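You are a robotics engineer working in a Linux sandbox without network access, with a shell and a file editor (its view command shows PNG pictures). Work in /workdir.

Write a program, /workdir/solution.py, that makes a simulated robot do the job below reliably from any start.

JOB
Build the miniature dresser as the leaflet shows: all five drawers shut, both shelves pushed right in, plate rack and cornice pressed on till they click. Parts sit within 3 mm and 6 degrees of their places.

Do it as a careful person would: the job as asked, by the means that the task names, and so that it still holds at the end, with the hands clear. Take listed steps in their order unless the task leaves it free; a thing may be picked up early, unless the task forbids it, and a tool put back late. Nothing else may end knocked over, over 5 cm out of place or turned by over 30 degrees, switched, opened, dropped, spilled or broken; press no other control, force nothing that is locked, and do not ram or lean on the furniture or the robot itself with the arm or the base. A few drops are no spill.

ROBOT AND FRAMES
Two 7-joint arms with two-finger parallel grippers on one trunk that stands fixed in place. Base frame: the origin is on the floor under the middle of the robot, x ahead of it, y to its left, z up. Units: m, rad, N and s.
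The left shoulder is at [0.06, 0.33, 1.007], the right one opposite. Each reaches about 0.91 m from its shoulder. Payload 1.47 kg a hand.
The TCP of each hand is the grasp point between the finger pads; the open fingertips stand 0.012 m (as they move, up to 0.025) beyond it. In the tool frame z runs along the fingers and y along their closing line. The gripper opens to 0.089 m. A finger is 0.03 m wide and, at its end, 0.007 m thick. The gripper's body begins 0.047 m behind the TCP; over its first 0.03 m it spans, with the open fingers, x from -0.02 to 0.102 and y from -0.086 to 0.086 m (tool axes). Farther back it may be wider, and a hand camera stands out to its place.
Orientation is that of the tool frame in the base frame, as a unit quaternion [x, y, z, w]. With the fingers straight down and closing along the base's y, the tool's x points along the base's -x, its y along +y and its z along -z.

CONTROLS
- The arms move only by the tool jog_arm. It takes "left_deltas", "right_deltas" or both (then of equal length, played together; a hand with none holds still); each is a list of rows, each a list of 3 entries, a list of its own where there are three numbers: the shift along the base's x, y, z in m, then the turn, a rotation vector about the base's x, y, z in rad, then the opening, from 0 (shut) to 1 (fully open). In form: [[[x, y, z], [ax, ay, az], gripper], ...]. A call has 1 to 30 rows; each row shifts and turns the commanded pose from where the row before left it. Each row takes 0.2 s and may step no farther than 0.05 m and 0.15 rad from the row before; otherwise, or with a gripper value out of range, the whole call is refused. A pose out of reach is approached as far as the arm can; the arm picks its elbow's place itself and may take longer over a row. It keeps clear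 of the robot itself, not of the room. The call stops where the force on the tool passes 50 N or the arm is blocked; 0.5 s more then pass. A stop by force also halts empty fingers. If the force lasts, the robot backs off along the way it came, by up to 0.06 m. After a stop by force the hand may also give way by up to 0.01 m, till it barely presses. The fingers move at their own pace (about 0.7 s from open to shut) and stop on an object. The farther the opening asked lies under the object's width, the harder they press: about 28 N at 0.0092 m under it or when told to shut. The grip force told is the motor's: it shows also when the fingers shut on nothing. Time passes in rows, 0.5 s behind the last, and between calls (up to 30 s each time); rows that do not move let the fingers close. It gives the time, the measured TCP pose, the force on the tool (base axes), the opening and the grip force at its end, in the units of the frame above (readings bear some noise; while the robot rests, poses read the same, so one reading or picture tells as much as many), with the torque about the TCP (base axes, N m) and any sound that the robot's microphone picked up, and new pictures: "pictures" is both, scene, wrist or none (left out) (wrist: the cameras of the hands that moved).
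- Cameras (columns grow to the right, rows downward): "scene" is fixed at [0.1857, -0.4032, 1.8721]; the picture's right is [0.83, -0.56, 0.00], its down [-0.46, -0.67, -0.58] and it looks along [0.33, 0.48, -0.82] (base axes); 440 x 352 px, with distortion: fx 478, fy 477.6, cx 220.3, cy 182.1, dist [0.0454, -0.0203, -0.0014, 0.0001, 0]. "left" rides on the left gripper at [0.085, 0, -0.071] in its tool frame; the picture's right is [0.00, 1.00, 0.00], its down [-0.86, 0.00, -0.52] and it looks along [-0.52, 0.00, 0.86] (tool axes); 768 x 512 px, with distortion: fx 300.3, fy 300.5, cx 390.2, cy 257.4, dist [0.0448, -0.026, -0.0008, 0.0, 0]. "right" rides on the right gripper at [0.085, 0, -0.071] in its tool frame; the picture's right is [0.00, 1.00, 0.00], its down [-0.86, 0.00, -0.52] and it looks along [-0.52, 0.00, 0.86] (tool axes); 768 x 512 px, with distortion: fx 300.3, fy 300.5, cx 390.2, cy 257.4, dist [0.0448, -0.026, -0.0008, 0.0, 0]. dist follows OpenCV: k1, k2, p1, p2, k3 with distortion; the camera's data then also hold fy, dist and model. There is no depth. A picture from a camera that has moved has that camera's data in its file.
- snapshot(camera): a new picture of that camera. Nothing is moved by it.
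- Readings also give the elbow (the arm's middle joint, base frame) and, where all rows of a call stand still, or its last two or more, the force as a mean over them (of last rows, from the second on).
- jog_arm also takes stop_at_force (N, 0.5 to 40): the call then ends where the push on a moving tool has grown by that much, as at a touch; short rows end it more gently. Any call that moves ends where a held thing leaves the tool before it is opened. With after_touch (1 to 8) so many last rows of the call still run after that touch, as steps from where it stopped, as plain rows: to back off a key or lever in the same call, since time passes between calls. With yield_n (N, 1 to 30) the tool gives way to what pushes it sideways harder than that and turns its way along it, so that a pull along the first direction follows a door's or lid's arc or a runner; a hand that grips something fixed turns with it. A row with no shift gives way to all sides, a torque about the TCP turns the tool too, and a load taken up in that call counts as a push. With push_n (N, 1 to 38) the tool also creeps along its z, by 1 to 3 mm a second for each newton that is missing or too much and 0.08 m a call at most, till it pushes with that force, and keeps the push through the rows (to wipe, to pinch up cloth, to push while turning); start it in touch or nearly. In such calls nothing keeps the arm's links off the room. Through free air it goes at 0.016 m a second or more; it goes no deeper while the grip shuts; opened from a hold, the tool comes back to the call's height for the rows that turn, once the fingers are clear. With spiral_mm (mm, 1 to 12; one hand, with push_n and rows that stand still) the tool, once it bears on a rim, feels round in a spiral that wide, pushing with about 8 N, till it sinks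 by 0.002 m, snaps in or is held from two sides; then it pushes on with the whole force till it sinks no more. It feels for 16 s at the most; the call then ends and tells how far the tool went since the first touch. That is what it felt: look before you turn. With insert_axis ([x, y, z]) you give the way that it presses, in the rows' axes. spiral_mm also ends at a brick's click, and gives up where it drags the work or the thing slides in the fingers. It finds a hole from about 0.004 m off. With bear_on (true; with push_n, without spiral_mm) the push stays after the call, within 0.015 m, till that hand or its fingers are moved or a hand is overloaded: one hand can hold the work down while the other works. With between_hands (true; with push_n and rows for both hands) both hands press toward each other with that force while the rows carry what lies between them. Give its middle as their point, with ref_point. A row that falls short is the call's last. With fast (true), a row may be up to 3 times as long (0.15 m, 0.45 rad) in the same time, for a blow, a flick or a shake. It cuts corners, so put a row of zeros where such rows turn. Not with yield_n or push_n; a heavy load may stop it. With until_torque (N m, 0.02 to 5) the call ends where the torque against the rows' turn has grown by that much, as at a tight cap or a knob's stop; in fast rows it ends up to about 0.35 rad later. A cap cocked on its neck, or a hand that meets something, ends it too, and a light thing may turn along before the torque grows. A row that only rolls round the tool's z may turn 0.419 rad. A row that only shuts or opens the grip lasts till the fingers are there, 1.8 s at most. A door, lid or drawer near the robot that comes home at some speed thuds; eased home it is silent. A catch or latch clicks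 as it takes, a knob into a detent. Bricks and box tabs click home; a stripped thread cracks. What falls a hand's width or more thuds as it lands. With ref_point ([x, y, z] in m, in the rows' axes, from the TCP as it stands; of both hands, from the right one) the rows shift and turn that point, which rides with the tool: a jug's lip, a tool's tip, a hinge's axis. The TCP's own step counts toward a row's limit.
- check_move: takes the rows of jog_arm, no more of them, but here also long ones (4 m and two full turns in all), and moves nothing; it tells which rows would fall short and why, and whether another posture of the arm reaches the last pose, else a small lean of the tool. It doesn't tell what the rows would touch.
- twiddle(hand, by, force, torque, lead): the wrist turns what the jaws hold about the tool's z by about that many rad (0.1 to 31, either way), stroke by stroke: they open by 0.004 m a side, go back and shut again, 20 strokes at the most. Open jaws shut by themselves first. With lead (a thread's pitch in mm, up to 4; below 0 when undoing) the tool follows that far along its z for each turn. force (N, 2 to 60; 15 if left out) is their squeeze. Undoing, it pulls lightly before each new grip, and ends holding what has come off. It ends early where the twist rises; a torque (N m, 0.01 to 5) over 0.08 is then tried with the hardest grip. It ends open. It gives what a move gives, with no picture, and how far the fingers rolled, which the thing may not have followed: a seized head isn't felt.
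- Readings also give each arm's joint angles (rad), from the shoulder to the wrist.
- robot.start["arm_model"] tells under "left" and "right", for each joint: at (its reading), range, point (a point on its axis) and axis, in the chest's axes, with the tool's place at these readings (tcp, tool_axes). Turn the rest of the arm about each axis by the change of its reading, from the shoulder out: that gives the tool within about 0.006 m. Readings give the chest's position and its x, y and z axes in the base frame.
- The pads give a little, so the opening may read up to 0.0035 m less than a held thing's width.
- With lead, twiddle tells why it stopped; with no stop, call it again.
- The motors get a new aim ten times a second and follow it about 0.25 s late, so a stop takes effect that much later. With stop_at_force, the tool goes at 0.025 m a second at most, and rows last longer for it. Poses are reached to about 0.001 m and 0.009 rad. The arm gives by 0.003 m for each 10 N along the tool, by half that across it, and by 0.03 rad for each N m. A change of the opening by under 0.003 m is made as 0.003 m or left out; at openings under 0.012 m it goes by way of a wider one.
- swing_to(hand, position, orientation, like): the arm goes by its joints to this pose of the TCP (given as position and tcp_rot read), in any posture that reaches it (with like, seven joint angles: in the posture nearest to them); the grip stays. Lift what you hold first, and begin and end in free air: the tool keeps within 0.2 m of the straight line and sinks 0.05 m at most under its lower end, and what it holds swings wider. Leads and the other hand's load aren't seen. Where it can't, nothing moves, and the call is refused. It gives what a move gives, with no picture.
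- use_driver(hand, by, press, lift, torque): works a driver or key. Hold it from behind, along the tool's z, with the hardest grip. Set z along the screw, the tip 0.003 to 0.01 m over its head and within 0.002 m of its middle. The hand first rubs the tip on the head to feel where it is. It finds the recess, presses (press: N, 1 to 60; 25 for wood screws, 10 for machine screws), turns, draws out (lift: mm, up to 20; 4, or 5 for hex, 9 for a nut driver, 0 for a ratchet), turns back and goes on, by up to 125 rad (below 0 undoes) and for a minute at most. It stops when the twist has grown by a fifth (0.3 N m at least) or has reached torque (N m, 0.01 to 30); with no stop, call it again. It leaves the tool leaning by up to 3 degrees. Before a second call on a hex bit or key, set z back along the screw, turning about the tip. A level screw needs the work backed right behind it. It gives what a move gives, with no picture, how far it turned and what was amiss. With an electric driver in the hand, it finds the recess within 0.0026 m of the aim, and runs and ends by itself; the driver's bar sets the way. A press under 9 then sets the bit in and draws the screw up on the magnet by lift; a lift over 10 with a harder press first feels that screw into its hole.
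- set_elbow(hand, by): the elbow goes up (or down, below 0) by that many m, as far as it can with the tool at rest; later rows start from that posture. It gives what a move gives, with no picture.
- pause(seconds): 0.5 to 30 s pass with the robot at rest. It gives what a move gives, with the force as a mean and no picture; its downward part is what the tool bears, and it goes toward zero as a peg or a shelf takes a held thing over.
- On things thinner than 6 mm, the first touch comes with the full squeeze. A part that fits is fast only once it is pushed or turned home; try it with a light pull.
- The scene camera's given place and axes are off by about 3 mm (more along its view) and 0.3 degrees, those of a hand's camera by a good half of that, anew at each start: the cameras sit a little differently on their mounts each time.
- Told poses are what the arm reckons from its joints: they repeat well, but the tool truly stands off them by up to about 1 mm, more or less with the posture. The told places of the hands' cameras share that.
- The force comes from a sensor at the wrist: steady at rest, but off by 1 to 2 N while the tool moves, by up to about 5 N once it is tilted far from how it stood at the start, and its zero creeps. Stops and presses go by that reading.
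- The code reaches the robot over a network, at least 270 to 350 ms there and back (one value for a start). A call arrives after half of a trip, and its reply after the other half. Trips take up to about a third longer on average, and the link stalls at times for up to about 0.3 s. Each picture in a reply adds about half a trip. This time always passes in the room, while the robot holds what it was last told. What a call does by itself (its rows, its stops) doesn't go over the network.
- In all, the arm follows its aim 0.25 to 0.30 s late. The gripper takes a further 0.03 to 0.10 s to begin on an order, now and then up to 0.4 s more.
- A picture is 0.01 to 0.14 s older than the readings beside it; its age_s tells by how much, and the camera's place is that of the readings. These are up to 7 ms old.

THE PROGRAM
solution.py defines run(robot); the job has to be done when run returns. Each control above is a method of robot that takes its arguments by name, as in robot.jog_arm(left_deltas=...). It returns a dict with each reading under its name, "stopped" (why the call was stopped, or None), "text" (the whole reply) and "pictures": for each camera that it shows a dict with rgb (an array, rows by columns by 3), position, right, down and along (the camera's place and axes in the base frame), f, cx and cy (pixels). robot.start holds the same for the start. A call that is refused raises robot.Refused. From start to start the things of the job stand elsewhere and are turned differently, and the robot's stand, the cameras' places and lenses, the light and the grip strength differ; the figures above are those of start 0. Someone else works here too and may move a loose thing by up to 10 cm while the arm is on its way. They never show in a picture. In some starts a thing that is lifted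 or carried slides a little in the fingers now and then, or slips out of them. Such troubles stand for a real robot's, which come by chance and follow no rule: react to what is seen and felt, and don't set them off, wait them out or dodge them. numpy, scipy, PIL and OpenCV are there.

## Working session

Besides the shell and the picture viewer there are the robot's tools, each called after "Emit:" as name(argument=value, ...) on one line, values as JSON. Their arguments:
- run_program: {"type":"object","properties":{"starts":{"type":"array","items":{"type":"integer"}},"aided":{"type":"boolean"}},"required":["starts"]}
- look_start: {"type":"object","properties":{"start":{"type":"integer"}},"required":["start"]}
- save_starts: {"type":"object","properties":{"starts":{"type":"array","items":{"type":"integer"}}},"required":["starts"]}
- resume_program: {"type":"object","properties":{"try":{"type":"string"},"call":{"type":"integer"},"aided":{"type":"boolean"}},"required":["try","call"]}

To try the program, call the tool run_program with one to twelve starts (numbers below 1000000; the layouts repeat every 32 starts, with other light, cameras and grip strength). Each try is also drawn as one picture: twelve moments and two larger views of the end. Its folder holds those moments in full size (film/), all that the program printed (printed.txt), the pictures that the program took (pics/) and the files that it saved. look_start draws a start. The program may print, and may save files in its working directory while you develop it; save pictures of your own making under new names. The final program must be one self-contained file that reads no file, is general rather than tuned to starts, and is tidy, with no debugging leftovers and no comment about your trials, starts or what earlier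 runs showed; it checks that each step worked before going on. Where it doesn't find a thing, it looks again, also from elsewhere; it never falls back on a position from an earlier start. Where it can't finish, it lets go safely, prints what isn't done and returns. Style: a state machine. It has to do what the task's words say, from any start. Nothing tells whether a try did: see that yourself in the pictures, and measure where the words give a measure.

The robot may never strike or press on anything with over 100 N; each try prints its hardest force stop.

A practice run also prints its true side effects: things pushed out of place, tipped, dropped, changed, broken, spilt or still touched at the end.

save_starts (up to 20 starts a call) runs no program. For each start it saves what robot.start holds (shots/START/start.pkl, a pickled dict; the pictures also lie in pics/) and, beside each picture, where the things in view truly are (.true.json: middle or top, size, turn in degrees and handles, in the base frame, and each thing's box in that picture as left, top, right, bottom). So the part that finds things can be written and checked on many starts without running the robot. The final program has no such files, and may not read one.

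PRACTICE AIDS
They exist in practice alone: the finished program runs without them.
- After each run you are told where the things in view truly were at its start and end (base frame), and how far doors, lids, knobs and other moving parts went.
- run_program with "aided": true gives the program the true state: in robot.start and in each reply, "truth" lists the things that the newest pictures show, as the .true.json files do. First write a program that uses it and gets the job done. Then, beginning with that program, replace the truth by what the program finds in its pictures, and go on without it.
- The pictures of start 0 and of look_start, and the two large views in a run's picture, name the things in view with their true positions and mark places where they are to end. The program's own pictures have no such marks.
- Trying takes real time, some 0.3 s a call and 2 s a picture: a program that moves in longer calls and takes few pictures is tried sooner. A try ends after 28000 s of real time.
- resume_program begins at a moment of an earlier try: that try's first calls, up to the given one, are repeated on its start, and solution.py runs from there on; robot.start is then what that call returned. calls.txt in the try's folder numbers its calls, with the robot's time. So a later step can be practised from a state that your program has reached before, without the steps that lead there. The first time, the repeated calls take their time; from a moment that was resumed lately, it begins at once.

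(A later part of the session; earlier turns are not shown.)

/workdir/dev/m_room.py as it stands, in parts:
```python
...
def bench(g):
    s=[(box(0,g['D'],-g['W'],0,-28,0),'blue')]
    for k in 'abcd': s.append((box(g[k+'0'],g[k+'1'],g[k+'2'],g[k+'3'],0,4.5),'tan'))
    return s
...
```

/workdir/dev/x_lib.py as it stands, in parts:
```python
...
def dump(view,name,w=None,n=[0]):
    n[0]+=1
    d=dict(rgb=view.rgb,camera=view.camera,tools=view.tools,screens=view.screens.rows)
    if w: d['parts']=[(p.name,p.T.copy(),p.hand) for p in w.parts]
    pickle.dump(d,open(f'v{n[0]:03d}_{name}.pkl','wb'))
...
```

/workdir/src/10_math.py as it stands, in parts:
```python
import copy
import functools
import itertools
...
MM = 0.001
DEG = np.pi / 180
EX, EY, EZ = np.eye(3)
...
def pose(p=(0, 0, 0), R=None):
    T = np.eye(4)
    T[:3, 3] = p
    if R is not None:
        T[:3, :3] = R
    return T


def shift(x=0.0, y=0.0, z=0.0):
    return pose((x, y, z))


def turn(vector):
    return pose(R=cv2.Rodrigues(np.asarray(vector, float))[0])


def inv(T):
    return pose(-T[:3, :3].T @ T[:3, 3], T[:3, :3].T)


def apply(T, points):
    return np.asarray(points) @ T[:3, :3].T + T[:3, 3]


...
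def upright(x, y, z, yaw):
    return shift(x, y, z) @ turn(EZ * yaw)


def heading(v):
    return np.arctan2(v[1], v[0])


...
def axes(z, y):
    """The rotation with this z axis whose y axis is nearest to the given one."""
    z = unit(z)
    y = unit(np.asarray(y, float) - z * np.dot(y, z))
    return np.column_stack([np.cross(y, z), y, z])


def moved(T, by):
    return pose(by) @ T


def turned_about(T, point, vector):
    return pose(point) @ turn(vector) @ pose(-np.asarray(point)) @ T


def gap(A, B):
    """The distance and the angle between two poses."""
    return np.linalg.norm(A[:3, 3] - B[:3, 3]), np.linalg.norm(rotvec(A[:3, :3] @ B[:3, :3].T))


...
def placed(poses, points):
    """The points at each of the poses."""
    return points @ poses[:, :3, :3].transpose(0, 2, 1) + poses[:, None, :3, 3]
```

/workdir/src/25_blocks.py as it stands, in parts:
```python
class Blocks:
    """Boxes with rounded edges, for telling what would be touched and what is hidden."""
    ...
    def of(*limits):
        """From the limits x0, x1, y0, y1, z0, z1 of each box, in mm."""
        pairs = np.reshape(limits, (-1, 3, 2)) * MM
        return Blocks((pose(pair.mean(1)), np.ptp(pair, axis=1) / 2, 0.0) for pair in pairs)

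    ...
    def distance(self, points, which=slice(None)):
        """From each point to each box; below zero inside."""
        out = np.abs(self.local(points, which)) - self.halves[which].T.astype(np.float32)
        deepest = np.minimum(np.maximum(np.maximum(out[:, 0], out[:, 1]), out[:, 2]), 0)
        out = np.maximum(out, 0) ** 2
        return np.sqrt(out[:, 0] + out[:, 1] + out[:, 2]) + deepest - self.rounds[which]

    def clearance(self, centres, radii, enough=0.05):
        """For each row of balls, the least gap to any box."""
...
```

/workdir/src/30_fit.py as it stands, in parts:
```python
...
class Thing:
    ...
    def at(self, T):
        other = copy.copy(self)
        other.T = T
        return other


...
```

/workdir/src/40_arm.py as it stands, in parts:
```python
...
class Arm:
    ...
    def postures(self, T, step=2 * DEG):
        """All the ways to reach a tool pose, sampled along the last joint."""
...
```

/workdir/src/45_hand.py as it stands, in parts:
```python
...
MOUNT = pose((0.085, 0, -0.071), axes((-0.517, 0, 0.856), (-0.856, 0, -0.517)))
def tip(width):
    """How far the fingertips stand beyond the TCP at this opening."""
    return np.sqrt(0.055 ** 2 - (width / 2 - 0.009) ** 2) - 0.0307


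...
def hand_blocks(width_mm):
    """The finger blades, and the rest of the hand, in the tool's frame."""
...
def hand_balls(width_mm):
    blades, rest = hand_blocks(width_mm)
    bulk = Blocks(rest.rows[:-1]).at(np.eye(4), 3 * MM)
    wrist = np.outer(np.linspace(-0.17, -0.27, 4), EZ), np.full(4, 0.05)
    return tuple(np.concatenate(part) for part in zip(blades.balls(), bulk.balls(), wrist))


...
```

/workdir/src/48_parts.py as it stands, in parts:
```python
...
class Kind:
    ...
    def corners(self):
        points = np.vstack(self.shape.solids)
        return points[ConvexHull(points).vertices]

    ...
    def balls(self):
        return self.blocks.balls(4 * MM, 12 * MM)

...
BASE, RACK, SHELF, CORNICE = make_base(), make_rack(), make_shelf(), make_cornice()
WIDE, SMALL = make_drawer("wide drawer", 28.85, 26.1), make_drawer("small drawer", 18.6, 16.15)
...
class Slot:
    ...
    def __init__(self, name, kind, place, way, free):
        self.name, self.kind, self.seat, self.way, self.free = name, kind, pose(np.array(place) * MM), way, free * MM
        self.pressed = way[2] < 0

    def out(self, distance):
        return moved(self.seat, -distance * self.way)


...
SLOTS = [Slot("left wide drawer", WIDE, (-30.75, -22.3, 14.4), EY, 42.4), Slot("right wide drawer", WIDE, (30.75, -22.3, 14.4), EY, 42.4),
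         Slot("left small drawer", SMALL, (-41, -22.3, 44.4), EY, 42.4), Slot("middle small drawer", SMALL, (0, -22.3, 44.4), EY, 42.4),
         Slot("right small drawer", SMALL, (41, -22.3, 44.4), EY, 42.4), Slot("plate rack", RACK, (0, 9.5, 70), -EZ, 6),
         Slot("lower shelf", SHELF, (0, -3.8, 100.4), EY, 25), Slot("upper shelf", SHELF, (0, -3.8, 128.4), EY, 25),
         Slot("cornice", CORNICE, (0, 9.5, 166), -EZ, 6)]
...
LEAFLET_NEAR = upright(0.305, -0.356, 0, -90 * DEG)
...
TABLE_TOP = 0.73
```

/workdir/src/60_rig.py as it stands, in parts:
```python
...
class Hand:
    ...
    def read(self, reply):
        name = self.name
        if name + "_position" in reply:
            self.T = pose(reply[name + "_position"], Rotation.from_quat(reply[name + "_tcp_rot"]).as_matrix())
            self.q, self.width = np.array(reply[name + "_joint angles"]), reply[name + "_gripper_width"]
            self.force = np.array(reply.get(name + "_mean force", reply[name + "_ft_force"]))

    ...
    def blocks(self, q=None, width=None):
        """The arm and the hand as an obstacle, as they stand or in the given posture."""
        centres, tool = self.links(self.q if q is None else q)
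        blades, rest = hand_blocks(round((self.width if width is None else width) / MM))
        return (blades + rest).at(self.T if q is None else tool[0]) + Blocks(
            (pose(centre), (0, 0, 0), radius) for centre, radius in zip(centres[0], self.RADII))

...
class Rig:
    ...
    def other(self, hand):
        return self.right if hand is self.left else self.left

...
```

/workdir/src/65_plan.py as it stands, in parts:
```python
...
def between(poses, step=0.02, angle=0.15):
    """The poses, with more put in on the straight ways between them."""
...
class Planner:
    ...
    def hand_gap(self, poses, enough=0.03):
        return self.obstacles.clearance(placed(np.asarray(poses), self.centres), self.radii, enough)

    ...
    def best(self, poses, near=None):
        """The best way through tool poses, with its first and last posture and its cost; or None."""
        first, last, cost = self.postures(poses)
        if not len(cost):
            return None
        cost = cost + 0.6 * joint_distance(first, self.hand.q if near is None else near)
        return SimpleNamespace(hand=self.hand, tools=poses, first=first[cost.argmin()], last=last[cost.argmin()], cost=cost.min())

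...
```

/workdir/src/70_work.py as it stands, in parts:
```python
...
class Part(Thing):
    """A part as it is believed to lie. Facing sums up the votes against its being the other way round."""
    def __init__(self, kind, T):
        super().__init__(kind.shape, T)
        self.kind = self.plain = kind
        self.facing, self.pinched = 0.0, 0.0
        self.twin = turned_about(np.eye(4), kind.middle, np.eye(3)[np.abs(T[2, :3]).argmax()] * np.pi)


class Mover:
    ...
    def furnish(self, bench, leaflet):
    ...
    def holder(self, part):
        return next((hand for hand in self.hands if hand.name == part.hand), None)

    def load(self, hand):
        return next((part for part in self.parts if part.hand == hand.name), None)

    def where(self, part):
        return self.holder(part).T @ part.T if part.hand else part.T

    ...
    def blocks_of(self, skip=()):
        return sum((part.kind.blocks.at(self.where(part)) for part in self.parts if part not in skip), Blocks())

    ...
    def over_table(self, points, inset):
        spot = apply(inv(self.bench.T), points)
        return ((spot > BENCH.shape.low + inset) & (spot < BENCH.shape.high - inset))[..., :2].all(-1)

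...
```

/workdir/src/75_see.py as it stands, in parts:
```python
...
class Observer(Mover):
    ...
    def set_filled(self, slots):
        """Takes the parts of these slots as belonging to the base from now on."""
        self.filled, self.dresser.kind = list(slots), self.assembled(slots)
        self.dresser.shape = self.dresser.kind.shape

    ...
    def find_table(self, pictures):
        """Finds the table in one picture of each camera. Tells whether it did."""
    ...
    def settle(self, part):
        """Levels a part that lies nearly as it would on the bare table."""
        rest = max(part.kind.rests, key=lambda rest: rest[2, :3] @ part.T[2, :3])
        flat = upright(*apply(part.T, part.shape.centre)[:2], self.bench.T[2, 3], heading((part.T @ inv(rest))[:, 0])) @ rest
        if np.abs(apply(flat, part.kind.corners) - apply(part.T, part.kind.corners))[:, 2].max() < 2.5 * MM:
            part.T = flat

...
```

```bash
cd /workdir; cat > src/80_choose.py <<'E'


# ---------------------------------------------------------------- choosing grips and places

BACK, LIFT = 0.045, 0.04
WIDER = np.array([6, 10, 16]) * MM
# For each kind, how far out of its slot it is lined up, and how far out it may be let go (mm).
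STAND_OFF = {WIDE: 50, SMALL: 50, SHELF: 32, RACK: 12, CORNICE: 12}
LET_GO = {WIDE: (12, 17, 21), SMALL: (12, 17, 21), SHELF: (1, 6), RACK: (0,), CORNICE: (0,)}
# The room that the dresser takes, with what the fingers need about it and in front of it.
ZONE = Blocks.of((-82, 82, -112, 42, 0, 60))
HANDY = upright(0.64, 0.12, TABLE_TOP, -90 * DEG)


def by_cost(options):
    return sorted(options, key=lambda option: option.cost)


def changed(option, **changes):
    return SimpleNamespace(**{**vars(option), **changes})


def cheapest(options, key, count=1):
    """The options in the order of their costs, but only so many of those that have the same key."""
    met = collections.Counter()
    for option in by_cost(options):
        met[key(option)] += 1
        if met[key(option)] <= count:
            yield option


def hand_room(obstacles, tools, openings):
    """The gap between the obstacles and the hand, for each tool pose at its opening."""
    room, mm = np.zeros(len(tools)), np.rint(openings / MM).astype(int)
    for opening in np.unique(mm):
        centres, radii = hand_balls(opening)
        room[mm == opening] = obstacles.clearance(placed(tools[mm == opening], centres), radii, 0.008)
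    return room


def with_room(options, others, own, least=1.6 * MM):
    """The options in which the closed hand clears the other things all the way, and the open hand the part too.

    Each gets the opening that leaves the most room, and costs the more the less room there is.
    """
    if not options:
        return []
    tools, widths = np.array([option.tool for option in options]), np.array([option.width for option in options])
    room = hand_room(others, tools, widths)
    for end in (0, -1):
        kept = np.flatnonzero(room > least)
        carried = np.reshape([options[i].carried[end] for i in kept], (-1, 4, 4))
        room[kept] = np.minimum(room[kept], hand_room(others, carried, widths[kept]))
    kept = np.flatnonzero(room > least)
    opened = np.array([np.min([hand_room(others + own, tools[kept] @ shift(z=-back), widths[kept] + more)
                               for back in (0, 0.02, BACK)], 0) for more in WIDER])
    return [changed(options[i], opening=widths[i] + more, cost=options[i].cost + 400 * max(0, 0.006 - free))
            for i, more, free in zip(kept, WIDER[opened.argmax(0)], np.minimum(room[kept], opened.max(0))) if free > least]


def pick_at(grip, tool, width, carried, slant, cost):
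    return SimpleNamespace(grip=grip, tool=tool, width=width, carried=carried, slant=slant, cost=cost,
                           tools=[tool @ shift(z=-BACK), tool, *carried])


def scoops(part):
    """Picks for a rack that lies on its face, whose back panel the hand can't take level because of the table.

    The fingers close slantwise over an edge of the panel. As they rise, the rack tips up about its far edge until it lies flat
    between them.
    """
    if part.kind is not RACK or part.T[2, 1] < 0.9:
        return
    for grip in (grip for grip in RACK.grips if grip.width < 4 * MM and abs(grip.T[2, 2]) > 0.3):
        inward = EZ * np.sign(grip.T[2, 2])
        near, far = (np.array([0, y, 48 + along * inward[2]]) * MM for y, along in ((12.5, -48), (-14, 48)))
        depth = ((apply(grip.T, [(x, 0, tip(grip.width)) for x in (-0.014, 0.014)]) - near) @ inward).max()
        axis = np.cross(EY, inward)

        def slanted(angle):
            width = (grip.width + depth * np.sin(angle)) / np.cos(angle)
            return turned_about(moved(grip.T, EY * (width - grip.width) / 2), near, axis * angle), width
        for angle in np.array([25, 35, 45, 55]) * DEG if 8 * MM < depth < 24 * MM else ():
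            tool, width = slanted(angle)
            arc = [part.T @ turned_about(slanted(angle * (1 - share))[0], far, axis * angle * share) for share in (0.33, 0.67, 1)]
            yield pick_at(grip, part.T @ tool, width, [*arc, moved(arc[-1], EZ * LIFT)], (*grip.slant, angle), grip.cost + 2 * angle ** 2)


def meetings(part, first, second, bench):
    """Poses of a part in which the left hand and the right one, at these grips, come from their own sides."""
    a, b = -first[:3, 2], -second[:3, 2]
    own = pose(R=axes(a + b + 1e-3 * first[:3, 0], a - b).T) @ pose(-part.shape.centre)
    spots = itertools.product(bench[0, 3] + np.array([0.1, 0.16]), (-0.15, -0.05, 0.05, 0.15, 0.25), TABLE_TOP + np.array([0.13, 0.19, 0.26]))
    turns = [turn(EZ * yaw * DEG) @ turn(EX * roll * DEG) @ turn(-EY * pitch * DEG)
             for yaw in (-35, 0, 35) for roll in (-35, 0, 35) for pitch in range(0, 360, 30)]
    return np.array([pose(spot) @ T @ own for spot in spots for T in turns])


class Chooser(Observer):
    """Chooses where things go, and by which hand and grip.

    An aim holds the poses through which a part goes to where it is let go. A pick and a drop are a grip with the
    tool's poses for taking the part and for following an aim.
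    """

    def __init__(self, robot):
        super().__init__(robot)
        self.keep_clear, self.bad_sites = Blocks(), []

    def picks(self, part, skip=()):
        options = [pick_at(grip, tool, grip.width, [moved(tool, EZ * LIFT)], grip.slant, grip.cost + 0.5 * (1 + tool[2, 2]))
                   for grip in part.kind.grips for tool in [part.T @ grip.T] if tool[2, 2] < 0.1]
        options = with_room([*options, *scoops(part)], self.room + self.blocks_of([part, *skip]), part.kind.blocks.at(part.T))
        return [changed(option, cost=option.cost + 1.5 * part.failed.count(option.slant)) for option in options]

    def drops(self, part, aims, grips, least=1.6 * MM):
        found, others = [], self.room + self.blocks_of([part])
        for number, aim in enumerate(aims):
            options = []
            for grip in grips:
                tools = [T @ grip.T for T in aim.poses]
                if tools[-1][2, 2] < 0.2:
                    options.append(SimpleNamespace(grip=grip, aim=aim, tool=tools[-1], width=grip.width, carried=tools[:-1],
                                                   slant=(grip.slant, number), cost=aim.cost + aim.dislike(grip.T),
                                                   tools=[*tools, tools[-1] @ shift(z=-BACK)]))
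            found += with_room(options, others, part.kind.blocks.at(aim.poses[-1]), least)
        return list(cheapest(found, lambda drop: id(drop.grip)))

    def reachable(self, hand, options, skip):
        """The options that an arm can follow, with its strain added to their costs. One of each slant is tried."""
        planner = self.planner(hand, skip=skip)
        strain = {option.slant: planner.postures(option.tools)[2].min(initial=np.inf) for option in cheapest(options, lambda o: o.slant)}
        return [changed(option, hand=hand, cost=option.cost + strain[option.slant]) for option in options if strain[option.slant] < np.inf]

    def with_way(self, option, part):
        """The option with the arm's way through it, or None."""
        way = self.planner(option.hand, skip=[part]).best(option.tools)
        return way and changed(option, way=way, cost=option.cost + 0.3 * way.cost)

    def holds(self, part, skip=()):
        """The picks that are within reach; for a part that is held, the one that it is held by."""
        if part.hand:
            grip = SimpleNamespace(T=inv(part.T), width=part.pinched, slant=None, cost=0.0)
            return [SimpleNamespace(grip=grip, hand=self.holder(part), slant=None, cost=0.0, opening=part.pinched + WIDER[1])]
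        picks = self.picks(part, skip)
        return [pick for hand in self.hands for pick in self.reachable(hand, picks, [part, *skip])]

    def direct(self, part, holds, aims):
        """The best move of a part to one of the aims by one hand, or None."""
        moves = []
        for hand in self.hands:
            own = {id(hold.grip): hold for hold in cheapest((hold for hold in holds if hold.hand is hand), lambda hold: id(hold.grip))}
            drops = self.drops(part, aims, [hold.grip for hold in own.values()], (0.4 if part.hand else 1.6) * MM)
            moves += [SimpleNamespace(pick=own[id(drop.grip)], drop=drop, meeting=None, cost=own[id(drop.grip)].cost + drop.cost)
                      for drop in self.reachable(hand, drops, [part])]
        tried = (self.worked_out(part, move) for move in cheapest(moves, lambda move: (move.pick.hand, move.pick.slant)))
        return min(itertools.islice(filter(None, tried), 5), key=lambda move: move.cost, default=None)

    def worked_out(self, part, move):
        """The move with the arms' ways, or None."""
        pick, drop = move.pick if part.hand else self.with_way(move.pick, part), self.with_way(move.drop, part)
        return pick and drop and changed(move, pick=pick, drop=drop, cost=move.cost + pick.cost - move.pick.cost + drop.cost - move.drop.cost)

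    def relayed(self, part, holds, aims):
        """The best move of a part to one of the aims in which one hand gives it to the other, or None."""
        def place(option):
            return (option.slant, *np.rint(option.grip.T[:3, 3] / 0.015))

        drops, moves = self.drops(part, aims, part.kind.grips), []
        for giver in self.hands:
            gives = list(cheapest((hold for hold in holds if hold.hand is giver), place))
            takes = list(cheapest(self.reachable(self.rig.other(giver), drops, [part]), place)) if gives else []
            if takes:
                moves += self.pairs(part, gives, takes)
        for move in itertools.islice(cheapest(moves, lambda move: (move.pick.slant, move.drop.grip.slant)), 20):
            move = self.worked_out(part, move)
            meeting = move and self.meeting(part, move)
            if meeting:
                return changed(move, meeting=meeting)
        return None

    def pairs(self, part, gives, takes):
        """Moves made of a pick and a drop whose hands fit on the part together."""
        A, B = (np.array([option.grip.T for option in side]) for side in (gives, takes))
        tips, bodies = (np.linalg.norm(placed(A, [EZ * z]) - placed(B, [EZ * z])[:, 0], axis=2) for z in (0.01, -0.12))
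        cost = np.add.outer([give.cost for give in gives], [take.cost + take.grip.cost for take in takes]) + 20 * np.maximum(0, 0.2 - bodies)
        cost[(tips < 0.25 * part.shape.half.max() + 0.015) | (bodies < 0.13)] = np.inf
        moves = []
        for i in np.argsort(cost.min(1))[:60]:
            give = gives[i]
            giver = sum((sum(hand_blocks(round(width / MM)), Blocks()).at(A[i] @ shift(z=-back), 1 * MM) for width, back in (
                (give.grip.width, 0), (give.grip.width + WIDER[1], 0), (give.grip.width + WIDER[1], BACK))), Blocks())
            options = [SimpleNamespace(drop=takes[j], pick=give, tool=B[j], width=takes[j].grip.width, carried=[B[j]], cost=cost[i, j])
                       for j in np.argsort(cost[i])[:200 if len(gives) < 5 else 25] if cost[i, j] < np.inf]
            moves += with_room(options, giver, part.kind.blocks)
        return moves

    def meeting(self, part, move):
        """The ways of the giving and the taking arm to where they meet, or None."""
        (giver, give), (taker, take) = sides = [(option.hand, option.grip) for option in (move.pick, move.drop)]
        poses = meetings(part, *(grip.T for _, grip in sorted(sides, key=lambda side: side[0].name)), self.bench.T)
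        cost = 8 * (poses[:, 2, 3] - TABLE_TOP) + 0.5 * (1 - poses[:, 2, 2])
        for hand, grip in sides:
            tools = poses @ grip.T
            arm = tools[:, :3, 3] - 0.27 * tools[:, :3, 2] - hand.arm.shoulder
            length = np.linalg.norm(arm, axis=1)
            cost += ((length - 0.5) / 0.12) ** 2 + 1 - (arm * tools[:, :3, 2]).sum(1) / length + 3 * np.maximum(0, tools[:, 2, 2])
        poses, obstacles, found = poses[np.argsort(cost)[:400]], self.room + self.blocks_of([part]), []
        for (centres, radii), T in ((part.kind.balls, np.eye(4)), *((hand_balls(round(grip.width / MM) + 10), grip.T @ shift(z=-back))
                                                                  for _, grip in sides for back in (0, BACK))):
            poses = poses[obstacles.clearance(placed(poses @ T, centres), radii, 0.03) > 0.022]
        for T in poses[:60]:
            first = self.planner(giver, skip=[part], mate=Blocks()).best([T @ give.T, T @ give.T @ shift(z=-BACK)])
            mate = first and giver.blocks(first.first) + giver.blocks(first.last)
            second = first and self.planner(taker, skip=[part], mate=mate).best([T @ take.T @ shift(z=-BACK), T @ take.T], move.drop.way.first)
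            if second:
                found.append(SimpleNamespace(giving=first, taking=second, cost=first.cost + second.cost + 8 * T[2, 3]))
            if len(found) == 8:
                break
        return min(found, key=lambda meeting: meeting.cost, default=None)

    def slot_aims(self, slot):
        def dislike(grip):
            behind = apply(grip, MOUNT[:3, 3])[1] > -0.015
            return 1 + grip[2, 2] if slot.pressed else 1.5 * behind

        start = STAND_OFF[slot.kind] * MM
        hover = moved(slot.out(start + 0.02), EZ * (0.0 if slot.kind is SHELF else 0.02))
        return [SimpleNamespace(poses=[self.dresser.T @ T for T in (hover, slot.out(start), slot.out(left * MM))],
                                slot=slot, left=left * MM, cost=left / 12, dislike=dislike) for left in LET_GO[slot.kind]]

    def table_aim(self, T, cost=0.0):
        return SimpleNamespace(poses=[moved(T, EZ * LIFT), T], slot=None, cost=cost, dislike=lambda grip: 0.0)

    def spot_aims(self, part, site):
        """Aims at free places on the table. The first ones leave the part turned most nearly as it is needed."""
        rests = part.kind.rests[1 if part.kind is RACK else 0:]
        grid = list(itertools.product(np.arange(0.08, 0.28, 0.035), np.arange(-0.55, -0.07, 0.035)))
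        points = part.shape.centre + part.shape.half * np.array(list(itertools.product((-1, 0, 1), repeat=3)))
        taken = self.fixtures + self.blocks_of([part]) + self.keep_clear + (Blocks() if part is self.dresser else ZONE.at(site))
        aims = []
        for rest, yaw in itertools.product(rests, np.arange(-90, 270, 45) * DEG):
            poses = np.array([self.bench.T @ upright(x, y, 0, yaw) @ rest for x, y in grid])
            spots = placed(poses, points)
            room = np.where(self.over_table(spots, 0.025).all(1), taken.clearance(spots, np.zeros(len(points)), 0.07), 0)
            cost = (40 * (0.07 - room) + 4 * np.linalg.norm(poses[:, :2, 3] - HANDY[:2, 3], axis=1) + 0.5 * gap(poses[0], site)[1]
                    + 3 * (1 - rest[2, 2]) + 2 * rest[2, 1])
            aims += [self.table_aim(poses[i], cost[i]) for i in np.argsort(cost)[:2] if room[i] > 0.018]
        return by_cost(aims)

    def blockers(self, zone):
        """The loose parts that lie in a zone."""
        return [part for part in self.others(self.dresser) if not part.hand and not self.slot_of(part)
                and zone.distance(apply(part.T, part.kind.balls[0])).min() < 4 * MM]

    def site(self):
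        """The best pose for the dresser; its own one if that is good enough."""
        dresser = self.dresser
        poses = [upright(x, y, self.bench.T[2, 3], yaw) for x in np.arange(0.59, 0.74, 0.015) for y in np.arange(0.0, 0.36, 0.02)
                 for yaw in np.arange(-120, -59, 15) * DEG]
        standing = not dresser.hand and dresser.T[2, 2] > 0.998 and abs(dresser.T[2, 3] - self.bench.T[2, 3]) < 3 * MM
        poses = np.array(poses + [dresser.T] * bool(standing))
        away = (inv(HANDY) @ poses)
        cost = (away[:, 1, 3] / 0.06) ** 2 + (away[:, 0, 3] / 0.1) ** 2 + (np.arctan2(away[:, 1, 0], away[:, 0, 0]) / (25 * DEG)) ** 2
        cost[-1] -= standing * (4 + 2 * len(self.filled))
        inside = np.array(list(itertools.product(np.linspace(-0.075, 0.075, 7), np.linspace(-0.105, 0.035, 7), [0.012])))
        spots = placed(poses, inside)
        cost += 100 * (self.fixtures.clearance(spots, np.zeros(len(inside))) < 0.004)
        cost += 100 * (self.keep_clear.clearance(placed(poses, dresser.kind.balls[0][::4]), dresser.kind.balls[1][::4]) < 0.008)
        cost += 100 * ~self.over_table(placed(poses, [(-0.045, -0.075, 0), (0.045, -0.075, 0)]), 0).all(1)
        for T in self.bad_sites:
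            cost += 30 * (np.linalg.norm(poses[:, :3, 3] - T[:3, 3], axis=1) < 0.03)
        for part in self.others(dresser):
            if not part.hand and not self.slot_of(part):
                room = part.kind.bulk.at(part.T).clearance(spots, np.zeros(len(inside)), 0.1)
                cost += (10 if part.kind is RACK else 3) * ((room < 0.012) + np.maximum(0, 1 - room / (0.1 if part.kind is RACK else 0.04)) / 2)
        return poses[cost.argmin()]

    def slot_of(self, part):
        """The open slot that a part is in, if it is in one."""
        for slot in SLOTS:
            if self.dresser and slot.kind is part.kind and slot not in self.filled:
                left, aside, angle = self.misfit(part, slot)
                if -4 * MM < left < slot.free - 2 * MM and aside < 4 * MM and angle < 10 * DEG:
                    return slot
        return None

    def misfit(self, part, slot):
        """How far out of a slot a part is, how far aside from its way, and by what angle it is turned."""
        T = inv(self.dresser.T) @ self.where(part)
        off = apply(T, slot.nose) - apply(slot.seat, slot.nose)
        left = -off @ slot.way
        return left.max(), np.linalg.norm(off + np.outer(left, slot.way), axis=1).max(), gap(T, slot.seat)[1]

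    def push(self, slot, left, aside):
        """The best way to push a part home with the fingertips, so far aside from its middle; or None."""
        shape, width = slot.kind.shape, 0.014
        spot = np.array([aside, 0, shape.high[2]]) if slot.pressed else np.array([aside, 0, min(0.6 * shape.high[2], shape.high[2] - 7 * MM)])
        options = []
        for pitch, flip in itertools.product((90, 80, 70) if slot.pressed else (45, 30, 60), (1, -1)):
            R = axes((0, np.cos(pitch * DEG), -np.sin(pitch * DEG)), EX * flip)
            leading = np.array([0.014 * np.sign(np.round(R[:, 0] @ slot.way, 3)), 0, tip(width)])
            if slot.pressed:
                spot[1] = -0.012 * (pitch < 90)
            tool = pose(spot - R @ leading, R)
            tools = [self.dresser.T @ T @ tool for T in (moved(slot.out(left + 0.025), EZ * 0.01), slot.out(left + 0.008), slot.seat)]
            options += [SimpleNamespace(hand=hand, tools=tools, opening=width, cost=abs(pitch - (90 if slot.pressed else 45)) / 10)
                        for hand in self.hands if not self.load(hand)]
        part = next(part for part in self.parts if self.slot_of(part) is slot)
        free = (option for option in options if self.planner(option.hand, width, [part]).hand_gap(between(option.tools, 0.01)).min() > -1 * MM)
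        return min(filter(None, (self.with_way(option, part) for option in free)), key=lambda option: option.cost, default=None)
E
python3 - <<'E'
import re
def sub(f,a,b):
    s=open(f).read(); assert a in s,(f,a); open(f,'w').write(s.replace(a,b,1))
sub('src/10_math.py','import copy\n','import collections\nimport copy\nimport enum\n')
sub('src/70_work.py','self.facing, self.pinched = 0.0, 0.0','self.facing, self.pinched, self.failed = 0.0, 0.0, []')
sub('src/48_parts.py','''        self.pressed = way[2] < 0
''','''        self.pressed = way[2] < 0
        self.nose = kind.corners[kind.corners @ way > (kind.corners @ way).max() - 1 * MM]
''')
E
cat > dev/mock.py <<'E'
exec(open('/workdir/dev/core.py').read())
import os
KN={'dresser base':BASE,'wide dresser drawer':WIDE,'small dresser drawer':SMALL,'plate rack':RACK,'dresser shelf':SHELF,'dresser cornice':CORNICE}
class Fake:
    def __init__(s,n): s.start=pickle.load(open(f'/workdir/shots/{int(n)%32}/start.pkl','rb'))
def truth_of(n):
    T={}
    for f in glob.glob(f'/workdir/shots/{n}/**/*.true.json',recursive=True):
        d=json.load(open(f)); d=d['things'] if isinstance(d,dict) else d
        for t in d: T[(t['name'],tuple(t['centre']))]=t
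    return list(T.values())
def true_pose(t):
    k=KN[t['name']]; T=upright(*t['centre'],t['yaw']*DEG)
    if t['tilt']>45: T=T@turn(EX*(90 if t['tilt']>80 else -t['tilt'])*DEG)
    return T@pose(-k.shape.centre)
def world(n,cls=None):
    r=Fake(n); w=(cls or Chooser)(r); f=f'/workdir/dev/bench_{n}.pkl'
    if os.path.exists(f): b=pickle.load(open(f,'rb'))
    else: w.find_table(r.start['pictures']); b=w.bench.T; b=upright(round((b[0,3]-.48)/.05)*.05+.48,round((b[1,3]-.56)/.05)*.05+.56,.73,0); pickle.dump(b,open(f,'wb'))
    f=f'/workdir/dev/found_{n}.pkl'
    w.furnish(b,pickle.load(open(f,'rb'))['leaflet'] if os.path.exists(f) else b@LEAFLET_NEAR)
    w.parts=[Part(KN[t['name']],true_pose(t)) for t in truth_of(n) if t['name'] in KN]
    for p in w.parts: w.settle(p) if p.kind is not RACK else 0
    return w
def tell(m):
    if not m: return 'NONE'
    p,d=m.pick,m.drop
    s='%s c%.1f pick%s g%s o%.0f'%(p.hand.name[0],m.cost,np.round(np.array(p.slant,float),2).tolist(),(p.grip.T[:3,3]*1000).round().tolist(),p.opening*1000)
    if m.meeting: s+=' -> %s %s g%s at %s c%.1f'%(d.hand.name[0],np.round(np.array(d.grip.slant,float),2).tolist(),(d.grip.T[:3,3]*1000).round().tolist(),m.meeting.giving.tools[0][:3,3].round(2),m.meeting.cost)
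    return s+' left %.0f o%.0f'%(getattr(d.aim,'left',0)*1000,d.opening*1000)
if __name__=='__main__':
    only=[KN[k] for k in KN if len(sys.argv)>2 and sys.argv[2] in k]
    for n in eval(sys.argv[1]):
        w=world(n); site=w.site(); bl=w.blockers(ZONE.at(site))
        print(n,len(w.parts),'site',site[:2,3].round(3),round(heading(site[:,0])/DEG),[p.kind.name for p in bl],flush=True)
        for p in bl:
            t=time.time(); H=w.holds(p); m=next(filter(None,(w.direct(p,H,[a]) for a in w.spot_aims(p,site))),None)
            print('   aside',p.kind.name,tell(m),'%.0fs'%(time.time()-t))
            if m: p.T=m.drop.aim.poses[-1]
        if not only or BASE in only:
            t=time.time(); print('   base',tell(w.direct(w.dresser,w.holds(w.dresser),[w.table_aim(site)])),'%.0fs'%(time.time()-t))
        w.dresser.T=site
        for slot in SLOTS:
            p=min((p for p in w.parts if p.kind is slot.kind),key=lambda p:gap(p.T,site)[0],default=None)
            if p is None: print('   no',slot.name); continue
            if not only or slot.kind in only:
                t=time.time(); H=w.holds(p); t1=time.time(); A=w.slot_aims(slot); m=w.direct(p,H,A) or w.relayed(p,H,A)
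                p.T=site@slot.out(m.drop.aim.left if m else 0); pu=w.push(slot,m.drop.aim.left if m else 0,0)
                print('  ',slot.name,len(H),tell(m),'push',pu and (pu.hand.name[0],round(pu.cost,1)),'%.0f+%.0fs'%(t1-t,time.time()-t1),flush=True)
            w.parts.remove(p); w.set_filled(w.filled+[slot])
E
python3 dev/mock.py "[0]"
```

```text
0 10 site [0.665 0.14 ] -75 []
   base l c1.3 pick[1.0, 51.0, 4.97, 3.14] g[-3.0, 0.0, 79.0] o67 left 0 o67 7s
   left wide drawer 453 l c6.4 pick[0.0, 58.0, 4.71, 3.14] g[0.0, -7.0, 25.0] o74 left 21 o68 push ('r', np.float64(0.5)) 3+1s
   right wide drawer 454 l c5.0 pick[0.0, 58.0, 4.97, 3.14] g[0.0, -4.0, 33.0] o74 left 21 o74 push ('r', np.float64(0.4)) 2+1s
   left small drawer 170 l c5.6 pick[0.0, 37.0, 4.71, 3.14] g[0.0, -2.0, 30.0] o53 left 21 o47 push ('r', np.float64(0.4)) 3+0s
   middle small drawer 126 l c7.7 pick[0.0, 37.0, 4.71, 0.0] g[0.0, -2.0, 30.0] o53 left 21 o53 push ('r', np.float64(0.4)) 1+0s
   right small drawer 118 l c5.5 pick[0.0, 37.0, 4.71, 3.14] g[0.0, -2.0, 30.0] o53 left 21 o53 push ('r', np.float64(0.4)) 1+0s
   plate rack 1902 l c3.6 pick[0.0, 6.0, 5.24, 0.0] g[-61.0, -23.0, 40.0] o22 left 0 o22 push ('l', np.float64(0.5)) 12+5s
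   lower shelf 135 r c2.4 pick[1.0, 24.0, 4.71, 3.14] g[-11.0, 12.0, 21.0] o40 -> l [2.0, 11.0, 1.57, 3.14] g[31.0, -18.0, 6.0] at [ 0.58 -0.15  0.88] c9.0 left 1 o27 push ('r', np.float64(0.3)) 4+11s
   upper shelf 217 r c3.2 pick[1.0, 24.0, 4.71, 3.14] g[-11.0, 12.0, 21.0] o40 -> l [2.0, 11.0, 1.57, 0.0] g[31.0, -18.0, 6.0] at [ 0.58 -0.15  0.88] c9.0 left 6 o21 push ('r', np.float64(0.3)) 2+7s
   cornice 1086 l c1.6 pick[1.0, 34.0, 4.71, 0.0] g[0.0, -3.0, 31.0] o50 left 0 o50 push ('l', np.float64(0.5)) 3+2s
```

```bash
cd /workdir; sed -i 's/return 1 + grip\[2, 2\] if slot.pressed else 1.5 \* behind/return 1 + grip[2, 2] + 20 * abs(grip[0, 3]) if slot.pressed else 1.5 * behind/' src/80_choose.py
export OMP_NUM_THREADS=1 OPENBLAS_NUM_THREADS=1; (timeout 560 python3 dev/mock.py "range(0,32,2)" rack > /tmp/m0.txt 2>&1 &  timeout 560 python3 dev/mock.py "range(1,32,2)" rack > /tmp/m1.txt 2>&1; wait); cat /tmp/m0.txt /tmp/m1.txt | sed 's/np.float64//g; s/\.0,/,/g; s/\.0\]/]/g' | cut -c1-220
```

```text
0 10 site [0.665 0.14 ] -75 []
   plate rack 1902 l c4.0 pick[1, 28, 5.76, 3.14] g[3, 0, 106] o44 left 0 o44 push ('l', (0.5)) 13+6s
2 10 site [0.68 0.04] -75 []
   plate rack 1934 r c4.7 pick[1, 28, 3.67, 0] g[-3, 0, 106] o44 left 0 o44 push ('l', (1.5)) 9+6s
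4 10 site [0.605 0.02 ] -90 []
   plate rack 382 r c4.7 pick[0, 6, 0, 3.14] g[-61, -21, 53] o22 left 0 o22 push ('l', (0.4)) 3+1s
6 10 site [0.635 0.08 ] -75 []
   plate rack 593 r c4.7 pick[1, 3, 1.31, 0, 0.61] g[-37, 12, -4] o30 -> l [1, 28, 4.71, 0] g[0, 0, 93] at [ 0.55 -0.2   0.86] c9.1 left 0 o44 push ('l', (0.4)) 5+15s
8 10 site [0.68 0.08] -75 []
   plate rack 110 r c9.1 pick[1, 3, 5.5, 0, 0.79] g[-15, 12, 108] o29 -> l [0, 6, 0, 0] g[61, -21, 53] at [ 0.56 -0.2   0.9 ] c8.2 left 0 o22 push ('l', (0.6)) 3+12s
10 10 site [0.59 0.06] -75 []
   plate rack 396 r c6.8 pick[1, 3, 4.45, 0, 0.61] g[-18, 12, 108] o24 left 0 o9 push ('l', (0.3)) 3+1s
12 10 site [0.59 0.06] -90 []
   plate rack 1848 r c2.4 pick[1, 28, 3.93, 0] g[-1, 0, 103] o44 left 0 o44 push ('l', (0.3)) 6+4s
14 10 site [0.725 0.14 ] -75 []
   plate rack 256 l c4.7 pick[0, 6, 5.24, 3.14] g[-61, -23, 40] o22 left 0 o22 push ('l', (1.6)) 6+1s
16 10 site [0.59 0.24] -90 []
   plate rack 2010 r c2.8 pick[1, 28, 3.93, 0] g[-1, 0, 103] o44 left 0 o44 push ('l', (0.3)) 5+4s
18 10 site [0.62 0.1 ] -105 []
   plate rack 276 r c15.4 pick[1, 3, 4.45, 3.14, 0.79] g[-29, 12, 111] o22 left 0 o13 push ('l', (0.3)) 4+0s
20 10 site [0.65 0.1 ] -75 []
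   plate rack 1788 r c3.9 pick[1, 28, 3.67, 0] g[-3, 0, 106] o44 left 0 o44 push ('l', (0.3)) 7+4s
22 10 site [0.65 0.1 ] -75 ['wide drawer']
   aside wide drawer l c3.6 pick[0, 58, 4.71, 3.14] g[0, 20, 30] o74 left 0 o74 5s
   plate rack 334 r c5.0 pick[1, 3, 1.05, 0, 0.61] g[4, 12, -7] o28 -> l [1, 28, 4.97, 0] g[-1, 0, 96] at [ 0.64 -0.1   0.84] c8.9 left 0 o44 push ('l', (0.4)) 4+14s
24 10 site [0.62 0.08] -75 ['cornice']
   aside cornice NONE 3s
   plate rack 414 r c8.9 pick[1, 3, 3.93, 0, 0.96] g[-1, 12, 108] o37 left 0 o9 push ('l', (0.3)) 4+0s
26 10 site [0.74 0.1 ] -90 []
   plate rack 226 r c7.1 pick[1, 3, 2.36, 3.14, 0.79] g[-22, 12, -5] o36 -> l [1, 28, 5.5, 0] g[1, 0, 103] at [ 0.63 -0.07  0.85] c9.2 left 0 o44 push ('l', (1.9)) 4+13s
28 10 site [0.71 0.06] -75 []
   plate rack 567 r c6.5 pick[1, 3, 4.45, 3.14, 0.61] g[28, 12, 108] o24 -> l [1, 28, 5.76, 3.14] g[-26, 0, 106] at [ 0.63 -0.2   0.91] c8.6 left 0 o44 push ('l', (1.7)) 8+11s
30 10 site [0.59 0.04] -90 []
   plate rack 1295 r c2.0 pick[1, 28, 3.93, 0] g[-1, 0, 103] o44 left 0 o44 push ('l', (0.3)) 7+3s
1 10 site [0.725 0.2  ] -90 ['small drawer']
   aside small drawer l c3.3 pick[0, 37, 4.71, 0] g[0, 20, 30] o53 left 0 o53 5s
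   plate rack 678 l c8.3 pick[1, 3, 5.24, 3.14, 0.61] g[-19, 12, 102] o25 left 0 o9 push ('l', (1.2)) 10+1s
3 10 site [0.635 0.1  ] -90 []
   plate rack 198 r c4.5 pick[0, 6, 5.24, 3.14] g[-61, -23, 40] o22 left 0 o22 push ('l', (0.4)) 7+1s
5 10 site [0.65 0.06] -75 []
   plate rack 412 r c4.6 pick[1, 3, 1.31, 0, 0.61] g[-25, 12, -4] o30 -> l [1, 28, 4.97, 0] g[-1, 0, 96] at [ 0.55 -0.2   0.86] c8.8 left 0 o44 push ('l', (0.6)) 5+16s
7 10 site [0.635 0.06 ] -90 []
   plate rack 62 r c7.7 pick[1, 3, 3.67, 0, 0.96] g[6, 12, 107] o40 left 0 o9 push ('l', (0.5)) 3+0s
9 10 site [0.635 0.02 ] -105 []
   plate rack 180 r c4.7 pick[0, 6, 5.24, 3.14] g[-61, -23, 40] o22 left 0 o22 push ('l', (0.6)) 7+1s
11 10 site [0.635 0.1  ] -90 ['wide drawer']
   aside wide drawer l c2.8 pick[0, 58, 4.71, 3.14] g[0, 20, 30] o74 left 0 o74 4s
   plate rack 64 r c5.8 pick[1, 3, 1.31, 0, 0.79] g[-37, 12, -4] o37 -> l [1, 28, 4.71, 3.14] g[0, 0, 99] at [ 0.55 -0.    0.85] c9.1 left 0 o44 push ('l', (0.4)) 3+11s
13 10 site [0.62 0.3 ] -90 ['wide drawer']
   aside wide drawer l c4.0 pick[0, 58, 4.71, 0] g[0, 20, 30] o74 left 0 o74 3s
   plate rack 1307 l c5.0 pick[1, 3, 4.71, 3.14, 0.61] g[0, 12, 112] o25 left 0 o13 push ('l', (0.3)) 6+1s
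15 10 site [0.71 0.12] -90 []
   plate rack 751 r c6.0 pick[1, 3, 1.31, 0, 0.79] g[-14, 12, -3] o34 -> l [1, 28, 5.5, 0] g[1, 0, 103] at [ 0.61 -0.19  0.86] c8.8 left 0 o44 push ('l', (1.5)) 5+16s
17 10 site [0.635 0.12 ] -90 []
   plate rack 314 r c5.4 pick[1, 3, 1.05, 0, 0.61] g[16, 12, -7] o28 -> l [1, 28, 4.71, 0] g[0, 0, 93] at [ 0.66 -0.1   0.91] c9.3 left 0 o44 push ('l', (0.4)) 6+14s
19 10 site [0.59 0.  ] -75 []
   plate rack 32 l c8.0 pick[1, 3, 3.67, 0, 0.79] g[31, 12, 107] o27 -> r [1, 28, 4.97, 0] g[-26, 0, 102] at [ 0.58 -0.08  0.88] c9.1 left 0 o44 push ('r', (0.4)) 3+9s
21 10 site [0.635 0.16 ] -90 ['cornice']
   aside cornice l c3.7 pick[1, 34, 4.71, 3.14] g[0, -3, 28] o50 left 0 o50 4s
   plate rack 321 l c9.8 pick[1, 3, 4.19, 0, 0.61] g[36, 12, 110] o23 left 0 o13 push ('l', (0.4)) 4+0s
23 10 site [0.725 0.12 ] -90 ['small drawer']
   aside small drawer l c2.4 pick[0, 37, 4.71, 0] g[0, 20, 30] o53 left 0 o53 2s
   plate rack 319 r c7.8 pick[1, 3, 2.09, 0, 0.96] g[-28, 12, -7] o41 -> l [1, 28, 5.5, 0] g[1, 0, 103] at [ 0.53 -0.07  0.85] c8.9 left 0 o44 push ('l', (1.6)) 5+15s
25 10 site [0.605 0.06 ] -90 ['cornice']
   aside cornice l c3.1 pick[1, 34, 4.71, 3.14] g[0, -3, 28] o50 left 0 o50 4s
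   plate rack 550 r c4.8 pick[1, 3, 1.31, 0, 0.61] g[-37, 12, -4] o30 -> l [1, 28, 4.71, 0] g[0, 0, 93] at [ 0.55 -0.    0.91] c9.4 left 0 o44 push ('l', (0.3)) 6+17s
27 10 site [0.665 0.04 ] -105 []
   plate rack 131 r c4.7 pick[0, 6, 5.76, 0] g[61, -23, 47] o22 left 0 o22 push ('l', (0.9)) 8+1s
29 10 site [0.665 0.02 ] -75 []
   plate rack 363 r c9.1 pick[1, 3, 3.93, 0, 0.96] g[-1, 12, 108] o37 left 0 o9 push ('l', (1.2)) 4+0s
31 10 site [ 0.659 -0.004] -74 []
   plate rack 499 r c8.1 pick[1, 3, 4.19, 3.14, 0.61] g[-2, 12, 107] o25 left 0 o9 push ('r', (1.4)) 4+1s
```

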